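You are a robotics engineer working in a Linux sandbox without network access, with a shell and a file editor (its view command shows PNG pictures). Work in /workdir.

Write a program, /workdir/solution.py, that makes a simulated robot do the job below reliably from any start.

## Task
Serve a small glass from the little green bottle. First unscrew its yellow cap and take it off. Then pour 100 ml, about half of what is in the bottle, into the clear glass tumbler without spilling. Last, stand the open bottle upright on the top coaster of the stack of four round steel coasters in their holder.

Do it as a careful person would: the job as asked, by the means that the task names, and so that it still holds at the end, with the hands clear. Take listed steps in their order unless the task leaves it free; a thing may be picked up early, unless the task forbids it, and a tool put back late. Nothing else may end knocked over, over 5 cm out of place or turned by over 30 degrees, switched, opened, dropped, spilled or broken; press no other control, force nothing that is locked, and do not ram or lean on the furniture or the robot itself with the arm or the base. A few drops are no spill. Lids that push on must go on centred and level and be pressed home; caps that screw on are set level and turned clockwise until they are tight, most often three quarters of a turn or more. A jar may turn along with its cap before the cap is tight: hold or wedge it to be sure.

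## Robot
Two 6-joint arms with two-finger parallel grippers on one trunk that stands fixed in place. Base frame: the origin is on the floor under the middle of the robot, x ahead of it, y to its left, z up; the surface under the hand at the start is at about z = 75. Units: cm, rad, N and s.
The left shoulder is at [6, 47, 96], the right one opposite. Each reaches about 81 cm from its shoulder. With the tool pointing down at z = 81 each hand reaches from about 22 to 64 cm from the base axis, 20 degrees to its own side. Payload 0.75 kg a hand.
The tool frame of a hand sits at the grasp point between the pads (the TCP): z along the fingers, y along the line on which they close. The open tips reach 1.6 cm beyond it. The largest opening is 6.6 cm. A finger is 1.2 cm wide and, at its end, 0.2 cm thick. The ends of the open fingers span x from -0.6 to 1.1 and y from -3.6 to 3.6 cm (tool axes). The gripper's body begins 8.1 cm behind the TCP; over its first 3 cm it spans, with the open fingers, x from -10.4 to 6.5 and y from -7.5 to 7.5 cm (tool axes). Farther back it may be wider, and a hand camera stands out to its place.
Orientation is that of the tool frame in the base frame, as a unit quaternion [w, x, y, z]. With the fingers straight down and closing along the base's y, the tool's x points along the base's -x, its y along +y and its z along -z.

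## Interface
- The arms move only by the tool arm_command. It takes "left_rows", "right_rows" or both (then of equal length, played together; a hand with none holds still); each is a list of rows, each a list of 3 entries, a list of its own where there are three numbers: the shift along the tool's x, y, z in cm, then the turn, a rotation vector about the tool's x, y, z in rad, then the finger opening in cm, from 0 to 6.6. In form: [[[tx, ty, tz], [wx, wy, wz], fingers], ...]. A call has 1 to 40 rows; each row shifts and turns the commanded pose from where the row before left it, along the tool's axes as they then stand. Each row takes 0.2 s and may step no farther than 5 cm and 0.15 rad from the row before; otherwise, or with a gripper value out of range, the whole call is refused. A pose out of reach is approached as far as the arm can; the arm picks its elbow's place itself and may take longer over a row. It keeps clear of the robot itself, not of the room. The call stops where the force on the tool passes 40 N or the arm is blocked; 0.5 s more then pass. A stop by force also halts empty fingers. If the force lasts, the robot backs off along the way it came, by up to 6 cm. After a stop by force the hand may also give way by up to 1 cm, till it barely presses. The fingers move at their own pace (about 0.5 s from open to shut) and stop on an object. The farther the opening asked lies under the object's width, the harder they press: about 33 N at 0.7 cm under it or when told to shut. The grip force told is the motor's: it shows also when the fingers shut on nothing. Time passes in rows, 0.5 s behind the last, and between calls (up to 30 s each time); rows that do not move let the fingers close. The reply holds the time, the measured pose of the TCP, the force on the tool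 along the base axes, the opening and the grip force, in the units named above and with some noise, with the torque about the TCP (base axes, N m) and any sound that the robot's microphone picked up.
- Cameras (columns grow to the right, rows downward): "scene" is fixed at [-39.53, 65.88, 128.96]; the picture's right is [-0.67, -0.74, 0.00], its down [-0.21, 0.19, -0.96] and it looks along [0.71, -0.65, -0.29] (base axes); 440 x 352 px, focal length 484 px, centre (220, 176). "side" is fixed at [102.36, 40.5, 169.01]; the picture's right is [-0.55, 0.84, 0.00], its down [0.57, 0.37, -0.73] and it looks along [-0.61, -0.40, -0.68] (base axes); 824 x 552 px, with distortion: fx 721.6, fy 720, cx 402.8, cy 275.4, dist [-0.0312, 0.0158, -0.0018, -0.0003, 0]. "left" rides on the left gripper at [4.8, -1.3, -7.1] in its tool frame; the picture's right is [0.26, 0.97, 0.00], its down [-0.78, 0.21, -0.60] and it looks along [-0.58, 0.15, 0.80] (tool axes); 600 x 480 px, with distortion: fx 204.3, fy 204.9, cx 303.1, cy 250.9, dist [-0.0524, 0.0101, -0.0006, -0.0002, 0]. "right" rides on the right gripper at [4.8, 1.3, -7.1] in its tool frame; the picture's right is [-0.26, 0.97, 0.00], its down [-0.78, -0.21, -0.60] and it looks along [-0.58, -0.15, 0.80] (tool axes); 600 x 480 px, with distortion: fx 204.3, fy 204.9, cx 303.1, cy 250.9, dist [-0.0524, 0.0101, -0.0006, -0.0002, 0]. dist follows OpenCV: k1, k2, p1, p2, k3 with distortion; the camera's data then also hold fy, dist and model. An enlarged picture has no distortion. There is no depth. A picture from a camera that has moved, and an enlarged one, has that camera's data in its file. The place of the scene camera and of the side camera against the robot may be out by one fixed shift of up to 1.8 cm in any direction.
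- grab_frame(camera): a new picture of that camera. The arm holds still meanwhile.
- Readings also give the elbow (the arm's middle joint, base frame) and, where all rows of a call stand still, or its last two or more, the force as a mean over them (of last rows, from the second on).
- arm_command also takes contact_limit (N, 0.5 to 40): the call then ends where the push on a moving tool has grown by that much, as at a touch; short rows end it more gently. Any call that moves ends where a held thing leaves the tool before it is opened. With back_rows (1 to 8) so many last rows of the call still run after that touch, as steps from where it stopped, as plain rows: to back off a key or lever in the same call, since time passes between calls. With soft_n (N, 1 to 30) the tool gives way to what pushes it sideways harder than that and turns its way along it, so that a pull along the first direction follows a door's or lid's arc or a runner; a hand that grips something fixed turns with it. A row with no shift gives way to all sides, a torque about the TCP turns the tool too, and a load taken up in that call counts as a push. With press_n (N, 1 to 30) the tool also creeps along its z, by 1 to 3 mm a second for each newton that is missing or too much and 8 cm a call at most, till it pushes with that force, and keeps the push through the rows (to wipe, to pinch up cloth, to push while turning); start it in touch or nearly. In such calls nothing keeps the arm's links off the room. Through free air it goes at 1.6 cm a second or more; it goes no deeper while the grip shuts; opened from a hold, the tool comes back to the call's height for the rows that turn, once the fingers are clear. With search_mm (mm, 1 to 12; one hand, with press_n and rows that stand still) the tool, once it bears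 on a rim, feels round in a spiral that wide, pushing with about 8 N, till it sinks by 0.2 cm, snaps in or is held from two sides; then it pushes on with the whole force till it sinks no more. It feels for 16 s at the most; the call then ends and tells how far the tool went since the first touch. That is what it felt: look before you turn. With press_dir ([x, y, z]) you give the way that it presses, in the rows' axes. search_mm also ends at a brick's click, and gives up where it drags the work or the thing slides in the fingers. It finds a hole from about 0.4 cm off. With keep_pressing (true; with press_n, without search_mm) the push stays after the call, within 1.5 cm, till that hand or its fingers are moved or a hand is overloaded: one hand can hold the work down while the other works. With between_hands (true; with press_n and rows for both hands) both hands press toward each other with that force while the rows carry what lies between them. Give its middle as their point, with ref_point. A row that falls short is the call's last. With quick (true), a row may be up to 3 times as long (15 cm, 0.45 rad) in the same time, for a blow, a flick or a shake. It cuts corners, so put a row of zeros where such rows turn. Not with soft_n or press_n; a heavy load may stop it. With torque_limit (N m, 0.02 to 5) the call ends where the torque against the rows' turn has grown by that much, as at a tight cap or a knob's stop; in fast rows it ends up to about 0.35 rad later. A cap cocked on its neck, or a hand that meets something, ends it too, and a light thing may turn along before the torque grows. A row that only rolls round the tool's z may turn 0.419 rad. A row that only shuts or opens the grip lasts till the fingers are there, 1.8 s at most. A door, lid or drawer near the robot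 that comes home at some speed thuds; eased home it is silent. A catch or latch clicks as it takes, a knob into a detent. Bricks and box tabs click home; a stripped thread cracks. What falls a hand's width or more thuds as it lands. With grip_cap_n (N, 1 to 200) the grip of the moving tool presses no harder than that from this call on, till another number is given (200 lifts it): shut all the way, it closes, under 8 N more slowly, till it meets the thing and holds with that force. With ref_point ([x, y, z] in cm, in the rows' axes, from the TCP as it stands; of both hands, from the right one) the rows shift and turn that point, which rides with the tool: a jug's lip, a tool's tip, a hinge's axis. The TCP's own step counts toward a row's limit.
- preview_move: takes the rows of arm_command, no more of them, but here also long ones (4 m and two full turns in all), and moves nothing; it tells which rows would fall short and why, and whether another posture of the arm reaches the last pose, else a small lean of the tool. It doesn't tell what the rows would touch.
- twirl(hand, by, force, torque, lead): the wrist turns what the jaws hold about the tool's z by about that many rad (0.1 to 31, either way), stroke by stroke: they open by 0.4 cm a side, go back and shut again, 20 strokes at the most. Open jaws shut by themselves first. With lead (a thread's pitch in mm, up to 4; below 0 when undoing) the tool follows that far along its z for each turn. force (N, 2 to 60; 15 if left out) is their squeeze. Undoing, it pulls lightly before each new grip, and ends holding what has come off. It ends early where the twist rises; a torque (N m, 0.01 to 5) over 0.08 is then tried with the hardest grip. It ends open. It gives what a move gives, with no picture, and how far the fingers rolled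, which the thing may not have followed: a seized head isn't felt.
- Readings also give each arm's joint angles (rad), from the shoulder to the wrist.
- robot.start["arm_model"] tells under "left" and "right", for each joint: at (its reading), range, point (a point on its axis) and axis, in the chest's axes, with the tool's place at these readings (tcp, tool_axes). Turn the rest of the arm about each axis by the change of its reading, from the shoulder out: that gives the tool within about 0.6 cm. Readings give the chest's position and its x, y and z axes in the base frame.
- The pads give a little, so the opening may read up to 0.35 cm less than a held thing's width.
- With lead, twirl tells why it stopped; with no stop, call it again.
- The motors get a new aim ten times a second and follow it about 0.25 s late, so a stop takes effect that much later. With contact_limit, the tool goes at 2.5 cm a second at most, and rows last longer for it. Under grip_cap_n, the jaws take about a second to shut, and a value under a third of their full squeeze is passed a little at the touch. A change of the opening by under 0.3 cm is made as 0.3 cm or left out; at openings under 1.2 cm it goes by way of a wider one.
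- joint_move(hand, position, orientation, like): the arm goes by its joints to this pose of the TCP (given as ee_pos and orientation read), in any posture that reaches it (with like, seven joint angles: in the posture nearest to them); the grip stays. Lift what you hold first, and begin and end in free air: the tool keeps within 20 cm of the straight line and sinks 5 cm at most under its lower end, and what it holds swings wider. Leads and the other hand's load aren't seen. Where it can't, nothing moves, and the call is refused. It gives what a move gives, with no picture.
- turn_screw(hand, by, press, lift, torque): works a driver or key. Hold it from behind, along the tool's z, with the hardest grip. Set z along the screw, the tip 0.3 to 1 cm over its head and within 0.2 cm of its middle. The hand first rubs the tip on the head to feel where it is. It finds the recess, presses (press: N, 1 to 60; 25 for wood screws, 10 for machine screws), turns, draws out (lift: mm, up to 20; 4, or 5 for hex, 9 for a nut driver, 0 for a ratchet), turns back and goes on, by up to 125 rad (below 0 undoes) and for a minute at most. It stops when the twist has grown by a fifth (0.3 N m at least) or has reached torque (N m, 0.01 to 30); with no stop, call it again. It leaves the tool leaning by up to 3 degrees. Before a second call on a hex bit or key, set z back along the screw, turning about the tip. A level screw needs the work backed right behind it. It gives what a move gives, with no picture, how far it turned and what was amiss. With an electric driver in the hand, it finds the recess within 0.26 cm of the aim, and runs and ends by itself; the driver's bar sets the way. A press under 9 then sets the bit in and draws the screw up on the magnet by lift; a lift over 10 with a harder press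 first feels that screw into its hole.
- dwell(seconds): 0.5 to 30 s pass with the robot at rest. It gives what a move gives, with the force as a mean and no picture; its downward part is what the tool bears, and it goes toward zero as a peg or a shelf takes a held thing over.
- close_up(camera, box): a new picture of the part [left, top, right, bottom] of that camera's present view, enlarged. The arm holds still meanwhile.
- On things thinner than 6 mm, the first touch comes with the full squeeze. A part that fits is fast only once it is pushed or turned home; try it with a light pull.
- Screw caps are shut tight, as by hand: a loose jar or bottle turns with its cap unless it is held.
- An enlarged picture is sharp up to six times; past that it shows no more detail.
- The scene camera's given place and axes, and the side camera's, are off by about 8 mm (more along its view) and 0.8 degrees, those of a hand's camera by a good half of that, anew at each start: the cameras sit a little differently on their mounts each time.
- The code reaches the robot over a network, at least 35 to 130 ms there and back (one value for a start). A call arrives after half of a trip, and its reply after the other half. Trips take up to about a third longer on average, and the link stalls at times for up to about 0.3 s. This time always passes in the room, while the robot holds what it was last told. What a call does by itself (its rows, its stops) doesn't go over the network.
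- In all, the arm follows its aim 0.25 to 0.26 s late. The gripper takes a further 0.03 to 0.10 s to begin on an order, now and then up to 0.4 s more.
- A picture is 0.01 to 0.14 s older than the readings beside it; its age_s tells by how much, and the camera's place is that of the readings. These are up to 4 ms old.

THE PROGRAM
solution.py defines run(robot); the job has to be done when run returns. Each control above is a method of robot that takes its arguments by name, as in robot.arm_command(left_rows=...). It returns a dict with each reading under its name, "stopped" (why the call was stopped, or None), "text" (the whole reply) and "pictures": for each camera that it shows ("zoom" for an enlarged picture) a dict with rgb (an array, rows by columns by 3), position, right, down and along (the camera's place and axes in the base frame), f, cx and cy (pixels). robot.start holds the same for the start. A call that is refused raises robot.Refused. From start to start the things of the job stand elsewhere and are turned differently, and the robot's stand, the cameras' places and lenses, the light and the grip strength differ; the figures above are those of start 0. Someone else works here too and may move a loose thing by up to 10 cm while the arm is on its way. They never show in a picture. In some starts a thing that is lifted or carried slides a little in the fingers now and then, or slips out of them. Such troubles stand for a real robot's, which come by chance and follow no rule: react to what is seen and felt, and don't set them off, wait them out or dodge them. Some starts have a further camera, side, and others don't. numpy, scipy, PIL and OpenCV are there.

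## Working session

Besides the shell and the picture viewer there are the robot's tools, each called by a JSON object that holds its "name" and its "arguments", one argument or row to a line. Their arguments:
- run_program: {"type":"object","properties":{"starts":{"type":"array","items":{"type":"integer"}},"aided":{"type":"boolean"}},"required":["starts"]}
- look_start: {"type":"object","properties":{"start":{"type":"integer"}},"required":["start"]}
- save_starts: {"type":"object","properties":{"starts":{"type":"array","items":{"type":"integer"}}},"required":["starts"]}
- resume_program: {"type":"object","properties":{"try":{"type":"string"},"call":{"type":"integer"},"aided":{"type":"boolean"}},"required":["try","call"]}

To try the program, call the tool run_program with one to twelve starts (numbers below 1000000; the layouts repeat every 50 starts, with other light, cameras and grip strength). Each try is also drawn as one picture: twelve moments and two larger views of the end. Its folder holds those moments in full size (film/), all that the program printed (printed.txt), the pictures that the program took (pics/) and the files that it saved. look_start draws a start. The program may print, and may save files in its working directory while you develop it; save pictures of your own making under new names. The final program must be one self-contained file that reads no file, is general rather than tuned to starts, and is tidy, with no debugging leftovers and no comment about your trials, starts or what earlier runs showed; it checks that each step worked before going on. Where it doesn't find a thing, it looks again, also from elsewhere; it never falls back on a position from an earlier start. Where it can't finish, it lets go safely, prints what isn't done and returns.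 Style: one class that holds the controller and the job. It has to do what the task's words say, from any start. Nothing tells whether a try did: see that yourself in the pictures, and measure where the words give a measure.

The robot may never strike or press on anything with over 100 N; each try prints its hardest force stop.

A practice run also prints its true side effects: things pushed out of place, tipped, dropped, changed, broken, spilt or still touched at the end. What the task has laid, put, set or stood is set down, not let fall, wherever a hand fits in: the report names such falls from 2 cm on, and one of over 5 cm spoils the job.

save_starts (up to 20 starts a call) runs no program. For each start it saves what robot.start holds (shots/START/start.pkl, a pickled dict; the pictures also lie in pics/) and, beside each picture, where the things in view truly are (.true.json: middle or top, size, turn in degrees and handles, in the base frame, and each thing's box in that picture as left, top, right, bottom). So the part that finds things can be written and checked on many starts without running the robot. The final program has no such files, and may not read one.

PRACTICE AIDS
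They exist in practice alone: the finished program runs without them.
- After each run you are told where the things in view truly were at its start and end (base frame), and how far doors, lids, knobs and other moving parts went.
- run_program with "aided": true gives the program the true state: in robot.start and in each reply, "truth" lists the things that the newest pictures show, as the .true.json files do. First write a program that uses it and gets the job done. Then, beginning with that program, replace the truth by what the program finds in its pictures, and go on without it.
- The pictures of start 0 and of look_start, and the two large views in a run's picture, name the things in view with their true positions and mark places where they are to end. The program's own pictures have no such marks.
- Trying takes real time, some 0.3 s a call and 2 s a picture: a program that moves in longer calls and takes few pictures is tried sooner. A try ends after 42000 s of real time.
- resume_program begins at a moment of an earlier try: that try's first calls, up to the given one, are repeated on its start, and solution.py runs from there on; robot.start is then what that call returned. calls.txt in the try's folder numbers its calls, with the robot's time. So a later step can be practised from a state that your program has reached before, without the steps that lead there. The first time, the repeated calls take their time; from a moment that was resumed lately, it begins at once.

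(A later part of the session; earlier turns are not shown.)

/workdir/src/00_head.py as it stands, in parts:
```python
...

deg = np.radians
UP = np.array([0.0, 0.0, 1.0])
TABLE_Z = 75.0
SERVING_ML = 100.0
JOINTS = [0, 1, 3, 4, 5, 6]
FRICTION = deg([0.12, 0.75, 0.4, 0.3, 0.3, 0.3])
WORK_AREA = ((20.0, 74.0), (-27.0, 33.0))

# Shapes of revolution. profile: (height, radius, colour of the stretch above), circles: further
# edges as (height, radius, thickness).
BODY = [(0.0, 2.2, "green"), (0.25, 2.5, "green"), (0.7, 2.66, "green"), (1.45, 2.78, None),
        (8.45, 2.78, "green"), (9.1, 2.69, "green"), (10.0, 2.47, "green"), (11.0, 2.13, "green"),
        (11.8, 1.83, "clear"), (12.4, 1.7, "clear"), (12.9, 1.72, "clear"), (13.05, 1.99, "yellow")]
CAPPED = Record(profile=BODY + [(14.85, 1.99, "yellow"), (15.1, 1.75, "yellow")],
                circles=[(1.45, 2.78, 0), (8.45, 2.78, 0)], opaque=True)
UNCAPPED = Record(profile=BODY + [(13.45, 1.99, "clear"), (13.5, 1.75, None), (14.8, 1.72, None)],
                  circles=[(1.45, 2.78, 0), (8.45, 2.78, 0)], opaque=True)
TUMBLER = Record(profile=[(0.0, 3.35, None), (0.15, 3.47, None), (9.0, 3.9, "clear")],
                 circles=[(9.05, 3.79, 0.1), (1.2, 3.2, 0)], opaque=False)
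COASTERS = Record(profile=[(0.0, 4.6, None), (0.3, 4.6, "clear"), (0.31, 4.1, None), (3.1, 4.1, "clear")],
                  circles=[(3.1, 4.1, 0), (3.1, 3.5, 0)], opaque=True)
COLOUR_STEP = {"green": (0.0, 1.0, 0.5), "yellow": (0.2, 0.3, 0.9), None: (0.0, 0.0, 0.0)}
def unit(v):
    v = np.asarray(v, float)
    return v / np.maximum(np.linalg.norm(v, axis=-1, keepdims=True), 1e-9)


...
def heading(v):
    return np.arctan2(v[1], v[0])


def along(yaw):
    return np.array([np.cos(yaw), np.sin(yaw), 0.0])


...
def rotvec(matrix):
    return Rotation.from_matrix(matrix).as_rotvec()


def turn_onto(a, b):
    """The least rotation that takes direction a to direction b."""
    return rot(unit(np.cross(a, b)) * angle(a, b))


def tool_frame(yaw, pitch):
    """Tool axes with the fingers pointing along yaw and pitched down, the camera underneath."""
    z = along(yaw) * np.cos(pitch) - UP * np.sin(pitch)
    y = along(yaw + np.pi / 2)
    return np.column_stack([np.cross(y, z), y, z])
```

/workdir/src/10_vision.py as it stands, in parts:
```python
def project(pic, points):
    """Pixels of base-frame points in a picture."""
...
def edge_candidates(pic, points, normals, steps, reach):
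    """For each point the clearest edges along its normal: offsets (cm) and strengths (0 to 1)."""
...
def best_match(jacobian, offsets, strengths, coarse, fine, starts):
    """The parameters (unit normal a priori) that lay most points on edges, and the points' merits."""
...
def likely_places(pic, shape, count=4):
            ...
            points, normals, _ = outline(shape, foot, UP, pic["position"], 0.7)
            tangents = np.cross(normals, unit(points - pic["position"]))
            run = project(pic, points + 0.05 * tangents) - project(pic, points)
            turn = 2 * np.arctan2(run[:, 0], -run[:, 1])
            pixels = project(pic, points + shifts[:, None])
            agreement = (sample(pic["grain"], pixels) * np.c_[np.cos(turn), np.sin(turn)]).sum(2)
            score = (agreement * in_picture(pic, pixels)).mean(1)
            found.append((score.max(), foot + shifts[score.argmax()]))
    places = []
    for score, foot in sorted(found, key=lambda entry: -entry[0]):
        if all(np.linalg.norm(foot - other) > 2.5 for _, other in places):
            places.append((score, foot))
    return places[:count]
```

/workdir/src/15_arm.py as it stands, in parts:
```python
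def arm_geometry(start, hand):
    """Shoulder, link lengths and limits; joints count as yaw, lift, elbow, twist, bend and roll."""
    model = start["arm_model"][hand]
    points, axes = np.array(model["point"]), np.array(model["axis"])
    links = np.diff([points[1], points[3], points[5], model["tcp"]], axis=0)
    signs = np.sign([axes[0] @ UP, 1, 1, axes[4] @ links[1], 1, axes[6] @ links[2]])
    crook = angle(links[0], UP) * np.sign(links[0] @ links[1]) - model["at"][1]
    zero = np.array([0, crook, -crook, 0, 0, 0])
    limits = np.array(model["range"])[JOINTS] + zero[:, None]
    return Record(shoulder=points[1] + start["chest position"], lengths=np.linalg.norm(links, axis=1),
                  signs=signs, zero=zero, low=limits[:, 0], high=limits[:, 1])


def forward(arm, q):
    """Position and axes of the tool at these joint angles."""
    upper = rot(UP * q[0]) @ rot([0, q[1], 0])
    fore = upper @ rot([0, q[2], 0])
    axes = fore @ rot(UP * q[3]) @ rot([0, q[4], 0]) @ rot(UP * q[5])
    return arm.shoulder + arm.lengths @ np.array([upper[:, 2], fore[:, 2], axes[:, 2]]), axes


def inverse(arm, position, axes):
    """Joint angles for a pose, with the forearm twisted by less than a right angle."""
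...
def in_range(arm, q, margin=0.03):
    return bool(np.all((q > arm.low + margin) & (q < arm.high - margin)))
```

```bash
cd /workdir && python3 - <<'E'
s=open('src/00_head.py').read()
a=s.index('deg = np.radians'); b=s.index('# Shapes of revolution')
s=s[:a]+'''deg = np.radians
UP = np.array([0.0, 0.0, 1.0])
TABLE_Z = 75.0
WORK_AREA = ((20.0, 74.0), (-27.0, 33.0))
SERVING_ML = 100.0

JOINTS = [0, 1, 3, 4, 5, 6]
FRICTION = deg([0.12, 0.75, 0.4, 0.3, 0.3, 0.3])  # how far a moving joint trails its aim
OPEN, NARROW = 6.6, 0.5
GRIP_HEIGHT, GRIP_PITCH = 7.6, deg(12)

# In the tool frame: the edge of an open finger as the hand's camera sees it, a direction in which
# that camera has a free view (for the right hand), and points on the outside of a hand.
FINGER_EDGE = np.array([(-1.03, 3.3, -3.15), (-0.14, 3.3, 1.41), (0.98, 3.17, 1.41), (1.64, 4.32, -1.55)])
GAZE = np.array([-0.29, 0.48, 0.83])
HAND = np.array([(x, side * y, z) for side in (-1, 1) for x, y, z in [
    (0.4, 3.6, 1.6), (1.6, 4.5, -1), (2.3, 5.6, -4), (3, 5.6, -7), (3.5, 7.5, -8.1), (3.5, 7.5, -11),
    (3.5, 4, -10), (-3.5, 7.5, -8.1), (6.5, 2.5, -7), (6.5, 2.5, -10), (6.5, 0, -8.5),
    (-10.4, 2.2, -8.1), (-7, 2.2, -8.1), (3, 3, -15), (3, 3, -20)]])

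'''+s[b:]
s=s.replace('''circles=[(1.45, 2.78, 0), (8.45, 2.78, 0)], opaque=True)
UNCAPPED''','''circles=[(1.45, 2.78, 0), (8.45, 2.78, 0)], opaque=True, least=0.4)
UNCAPPED''').replace('''circles=[(1.45, 2.78, 0), (8.45, 2.78, 0)], opaque=True)
TUMBLER''','''circles=[(1.45, 2.78, 0), (8.45, 2.78, 0)], opaque=True, least=0.4)
TUMBLER''').replace('opaque=False)','opaque=False, least=0.33)').replace('(3.1, 3.5, 0)], opaque=True)','(3.1, 3.5, 0)], opaque=True, least=0.4)')
open('src/00_head.py','w').write(s)
s=open('src/10_vision.py').read()
s=s.replace('''    places = []
    for score, foot in sorted(found, key=lambda entry: -entry[0]):
        if all(np.linalg.norm(foot - other) > 2.5 for _, other in places):
            places.append((score, foot))
    return places[:count]
''','''    places = []
    for score, foot in sorted(found, key=lambda entry: -entry[0]):
        if all(np.linalg.norm(foot - other) > 2.5 for _, other in places):
            places.append((score, foot))
    return places[:count]


def fit_mount(pic, position, axes):
    """The camera's shift on its mount (tool axes) that lays the open fingers' edges on the picture's."""
    points, tangents = [], []
    for edge in (FINGER_EDGE, FINGER_EDGE * [1, -1, 1]):
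        for a, b, count in zip(edge, edge[1:], (24, 8, 20)):
            points += list(position + np.linspace(a, b, count + 2)[1:-1] @ axes.T)
            tangents += [axes @ (b - a)] * count
    points, shift = np.array(points), np.zeros(3)
    for slack, starts in ((0.4, 120), (0.1, 1)):
        moved = dict(pic, position=pic["position"] + axes @ shift)
        normals = unit(np.cross(tangents, points - moved["position"]))
        offsets, strengths, _ = edge_candidates(moved, points, normals, 0 * points, 3 * slack)
        x, merit = best_match(-slack * normals @ axes, offsets, strengths, 0.5 * slack, 0.04, starts)
        shift += slack * x
    return shift, merit.reshape(2, -1).mean(1).min()
''')
open('src/10_vision.py','w').write(s)
s=open('src/15_arm.py').read()
s=s.replace('''    return Record(shoulder''','''    limits[2, 0] = 0.3
    return Record(shoulder''')
open('src/15_arm.py','w').write(s)
E
cat > src/20_core.py <<'E'
class Job:
    """The controller of both arms and their cameras, and the steps of the job."""

    def __init__(self, robot):
        self.robot = robot
        self.reading = robot.start
        self.arms = {hand: arm_geometry(robot.start, hand) for hand in ("left", "right")}
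        for hand, arm in self.arms.items():
            arm.aim, arm.slack, arm.opening = self.joints(hand), np.zeros(6), self.width(hand)
            arm.lens, arm.mount, arm.mount_merit = None, np.zeros(3), 0.0
        self.shapes = {"bottle": CAPPED, "coasters": COASTERS, "tumbler": TUMBLER}
        self.places = {}
        self.held_axis = None
        self.served = 0.0

    # ---- Readings and moves

    def call(self, name, **arguments):
        reply = getattr(self.robot, name)(**arguments)
        if "left_ee_pos" in reply:
            self.reading = reply
        return reply

    def pose(self, hand):
        w, x, y, z = self.reading[hand + "_orientation"]
        return np.array(self.reading[hand + "_ee_pos"], float), Rotation.from_quat([x, y, z, w]).as_matrix()

    def position(self, hand):
        return self.pose(hand)[0]

    def joints(self, hand):
        arm = self.arms[hand]
        return np.array(self.reading[hand + "_joint angles"])[JOINTS] * arm.signs + arm.zero

    def width(self, hand):
        return self.reading[hand + "_gripper_width"]

    def radial(self, hand, position, pitch):
        """Tool axes at this position that keep the hand in the plane of its arm."""
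        return tool_frame(heading(position - self.arms[hand].shoulder), pitch)

    def reachable(self, hand, position, axes):
        return in_range(self.arms[hand], inverse(self.arms[hand], position, axes))

    def send(self, hand, aims):
        """Commands a run of joint aims as rows; tells whether they all ran."""
        arm, rows, ends = self.arms[hand], [], []
        position, axes = forward(arm, arm.aim)
        for before, aim in zip([arm.aim] + aims, aims):
            goal, goal_axes = forward(arm, aim)
            parts = int(max(np.linalg.norm(goal - position) / 4.5, np.linalg.norm(rotvec(axes.T @ goal_axes)) / 0.14)) + 1
            for q in np.linspace(before, aim, parts + 1)[1:]:
                goal, goal_axes = forward(arm, q)
                rows.append([(axes.T @ (goal - position)).tolist(), rotvec(axes.T @ goal_axes).tolist(), arm.opening])
                ends.append(q)
                position, axes = goal, goal_axes
        for first in range(0, len(rows), 40):
            reply = self.call("arm_command", **{hand + "_rows": rows[first:first + 40]})
            arm.aim = ends[:first + 40][-1]
            if reply["stopped"] or "short" in reply["text"]:
                arm.aim, arm.slack = self.joints(hand), np.zeros(6)
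                return False
        return True

    def follow(self, hand, way):
        """Leads the readings through joint angles: each aim runs ahead by the joint's friction and sag."""
        arm, aims = self.arms[hand], []
        here = self.joints(hand)
        sag = arm.aim - here - arm.slack
        for q in way:
            arm.slack = np.clip(arm.slack + 4 * (q - here), -FRICTION, FRICTION)
            aims.append(np.clip(q + arm.slack + sag, arm.low + 0.01, arm.high - 0.01))
            here = q
        return self.send(hand, aims)

    def go(self, hand, *poses, pace=2.5):
        """Moves smoothly through the poses at about pace cm a row."""
        arm = self.arms[hand]
        way = np.array([self.joints(hand)] + [inverse(arm, *pose) for pose in poses])
        if not all(in_range(arm, q, 0) for q in way[1:]):
            raise RuntimeError(f"the {hand} hand cannot reach {np.round(poses[-1][0])}")
        places = np.array([forward(arm, q)[0] for q in way])
        effort = np.maximum(np.linalg.norm(np.diff(places, axis=0), axis=1), 25 * np.abs(np.diff(way, axis=0)).max(1))
        effort = np.r_[0, np.cumsum(effort + 1e-6)]
        share = np.linspace(0, 1, int(1.25 * effort[-1] / pace) + 2)[1:]
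        share -= 0.5 * np.sin(2 * np.pi * share) / (2 * np.pi)
        way = np.column_stack([np.interp(share * effort[-1], effort, column) for column in way.T])
        for _ in range(4):
            if self.follow(hand, way):
                return
            self.check_hold()
            way = way[np.argmin(np.linalg.norm(way - self.joints(hand), axis=1)):]
        raise RuntimeError(f"the {hand} arm is blocked")

    def settle(self, hand, position, axes, within=0.25, pace=1.5):
        for _ in range(4):
            self.go(hand, (position, axes), pace=pace)
            now, now_axes = self.pose(hand)
            if max(np.linalg.norm(now - position), 12 * np.linalg.norm(rotvec(now_axes.T @ axes))) < within:
                return

    def shift(self, hand, by, pace=1.5):
        position, axes = self.pose(hand)
        self.go(hand, (position + by / 2, axes), (position + by, axes), pace=pace)

    def fingers(self, hand, opening, rows=3):
        self.arms[hand].opening = opening
        self.send(hand, [self.arms[hand].aim] * rows)

    def lower(self, hand, depth, give):
        """Lowers the hand until it has stood still for give cm of its aim's way down."""
        start, axes = self.pose(hand)
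        lost = 0.0
        while lost < give:
            height = self.position(hand)[2]
            if height < start[2] - depth:
                raise RuntimeError("there is nothing underneath to set it on")
            self.follow(hand, [inverse(self.arms[hand], np.r_[start[:2], height - 0.6], axes)])
            sunk = height - self.position(hand)[2]
            lost = lost + 0.6 - sunk if sunk < 0.3 else 0.0

    def check_hold(self):
        if self.held_axis is not None and self.width("left") < 4.5:
            self.held_axis = None
            raise RuntimeError("the bottle has slipped out of the fingers")

    # ---- Seeing

    def picture(self, hand, box=None):
        reply = self.call("close_up", camera=hand, box=box) if box else self.call("grab_frame", camera=hand)
        pic = {key: np.asarray(value) for key, value in reply["pictures"]["zoom" if box else hand].items()}
        arm, (position, axes) = self.arms[hand], self.pose(hand)
        if not box:
            arm.lens = dict(pic, position=axes.T @ (pic["position"] - position),
                            **{key: axes.T @ pic[key] for key in ("right", "down", "along")})
            if self.width(hand) > OPEN - 0.15:
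                shift, merit = fit_mount(pic, position, axes)
                if merit > arm.mount_merit:
                    arm.mount, arm.mount_merit = shift, merit
        return dict(pic, position=pic["position"] + axes @ arm.mount)

    def close_up(self, hand, centre, radius):
        """An enlarged picture of a ball in the room, or as much of it as is in view."""
        lens, (position, axes) = self.arms[hand].lens, self.pose(hand)
        centre = axes.T @ (centre - position) - self.arms[hand].mount
        turns = np.linspace(0, 2 * np.pi, 16)
        ring = np.c_[np.cos(turns), np.sin(turns), 0 * turns] @ turn_onto(UP, centre - lens["position"]).T
        size = np.array(lens["rgb"].shape[1::-1])
        pixels = np.clip(project(lens, centre + radius * ring), 0, size)
        half = size * np.clip((np.ptp(pixels, axis=0) / size).max(), 1 / 6, 1) / 2
        middle = np.clip((pixels.min(0) + pixels.max(0)) / 2, half, size - half)
        return self.picture(hand, [int(v) for v in np.r_[middle - half, middle + half]])

E
cat > src/90_dev.py <<'E'

import pickle, time
np.set_printoptions(suppress=True, linewidth=250, precision=2)
class Dev(Job):
    """dev only"""
    def __init__(self, robot):
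        self.log = []; self.truth = {}; self.wall = time.time(); self.tag = ''
        self.note(robot.start)
        super().__init__(robot)
    def note(self, r):
        for t in r.get('truth', []):
            if t['name'] != 'steel coaster': self.truth[t['name']] = t
    def true(self, name):
        t = self.truth[{'bottle': 'smoothie bottle', 'coasters': 'coaster holder'}.get(name, name)]
        return np.r_[t['centre'][:2], t['foot_top_z'][0]]
    def call(self, name, **k):
        r = super().call(name, **k); self.note(r)
        if r.get('stopped') or 'short' in r['text']: print('STOP', self.reading['t'], name, r['stopped'], r['text'][-200:])
        return r
    def picture(self, hand, box=None):
        pic = super().picture(hand, box)
        self.log.append(dict(pic=dict(pic, rgb=cv2.imencode('.png', pic['rgb'])[1]), hand=hand, box=box, tag=self.tag, t=self.reading['t'], truth=dict(self.truth),
                             pose={h: self.pose(h) for h in self.arms}, q={h: self.joints(h) for h in self.arms}, places=dict(self.places), held=self.held_axis))
        return pic
    def say(self, *a):
        print(f"[{self.reading['t']:.1f} w{time.time()-self.wall:.0f} p{len(self.log)}]", *a)
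    def save(self): pickle.dump(self.log, open('log.pkl', 'wb'))
E
cat > exp1.py <<'E'
def gaze_pose(self, eye, target):
    look=unit(target-eye)
    axes=tool_frame(heading(look),-np.arcsin(look[2]))@turn_onto(GAZE,UP)
    return eye-axes@self.arms['right'].lens['position'],axes
def run(robot):
    c=Dev(robot)
    try:
        for h in c.arms:
            c.picture(h); c.say(h,c.arms[h].mount,round(c.arms[h].mount_merit,2))
        for h,p in (('left',[28,18,108]),('right',[28,-20,108])):
            p=np.array(p,float); R=c.radial(h,p,deg(80)); c.go(h,(p,R)); c.say(h,c.position(h)-p,np.degrees(rotvec(c.pose(h)[1]@R.T)))
            c.arms[h].mount_merit=0; c.picture(h); c.say(h,c.arms[h].mount,round(c.arms[h].mount_merit,2))
            c.arms[h].opening=NARROW
            for pitch in (60,):
                R=c.radial(h,p,deg(pitch)); c.go(h,(p,R)); c.tag='look'; c.picture(h)
                for x,y in ((38,-8),(38,14),(57,-8),(57,14)):
                    c.tag='tile'; c.close_up(h,np.array([x,y,80.]),17)
                for n in c.shapes:
                    c.tag='one '+n; c.close_up(h,c.true(n)+UP*c.shapes[n].profile[-1][0]/2,9.5)
        p=np.array([24,24,112.]); c.go('left',(p,c.radial('left',p,deg(60))))
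        for n,az,dist,el in (('tumbler',275,27,25),('coasters',240,28,35)):
            T=c.true(n)+UP*6; eye=T+dist*(along(deg(az))*np.cos(deg(el))+UP*np.sin(deg(el)))
            p,R=gaze_pose(c,eye,T); c.say(p,inverse(c.arms['right'],p,R))
            c.go('right',(p+UP*6,R),(p,R)); c.say('arrive',c.position('right')-p,c.reading['right_force'])
            c.settle('right',p,R); c.say('settled',c.position('right')-p,np.degrees(rotvec(c.pose('right')[1]@R.T)))
            c.tag='obs'; c.picture('right'); c.tag='one '+n; c.close_up('right',T,11)
            c.shift('right',UP*8)
    finally: c.save()
E
cat > mk.sh <<'E'
#!/bin/bash
# mk.sh            -> final program;  mk.sh exp.py -> dev program
if [ -z "$1" ]; then cat src/[0-8]*.py > solution.py; else cat src/[0-79]*.py $1 > solution.py; fi
python3 -m py_compile solution.py && wc -l solution.py
E
chmod +x mk.sh && ./mk.sh exp1.py
```

```text
534 solution.py
```

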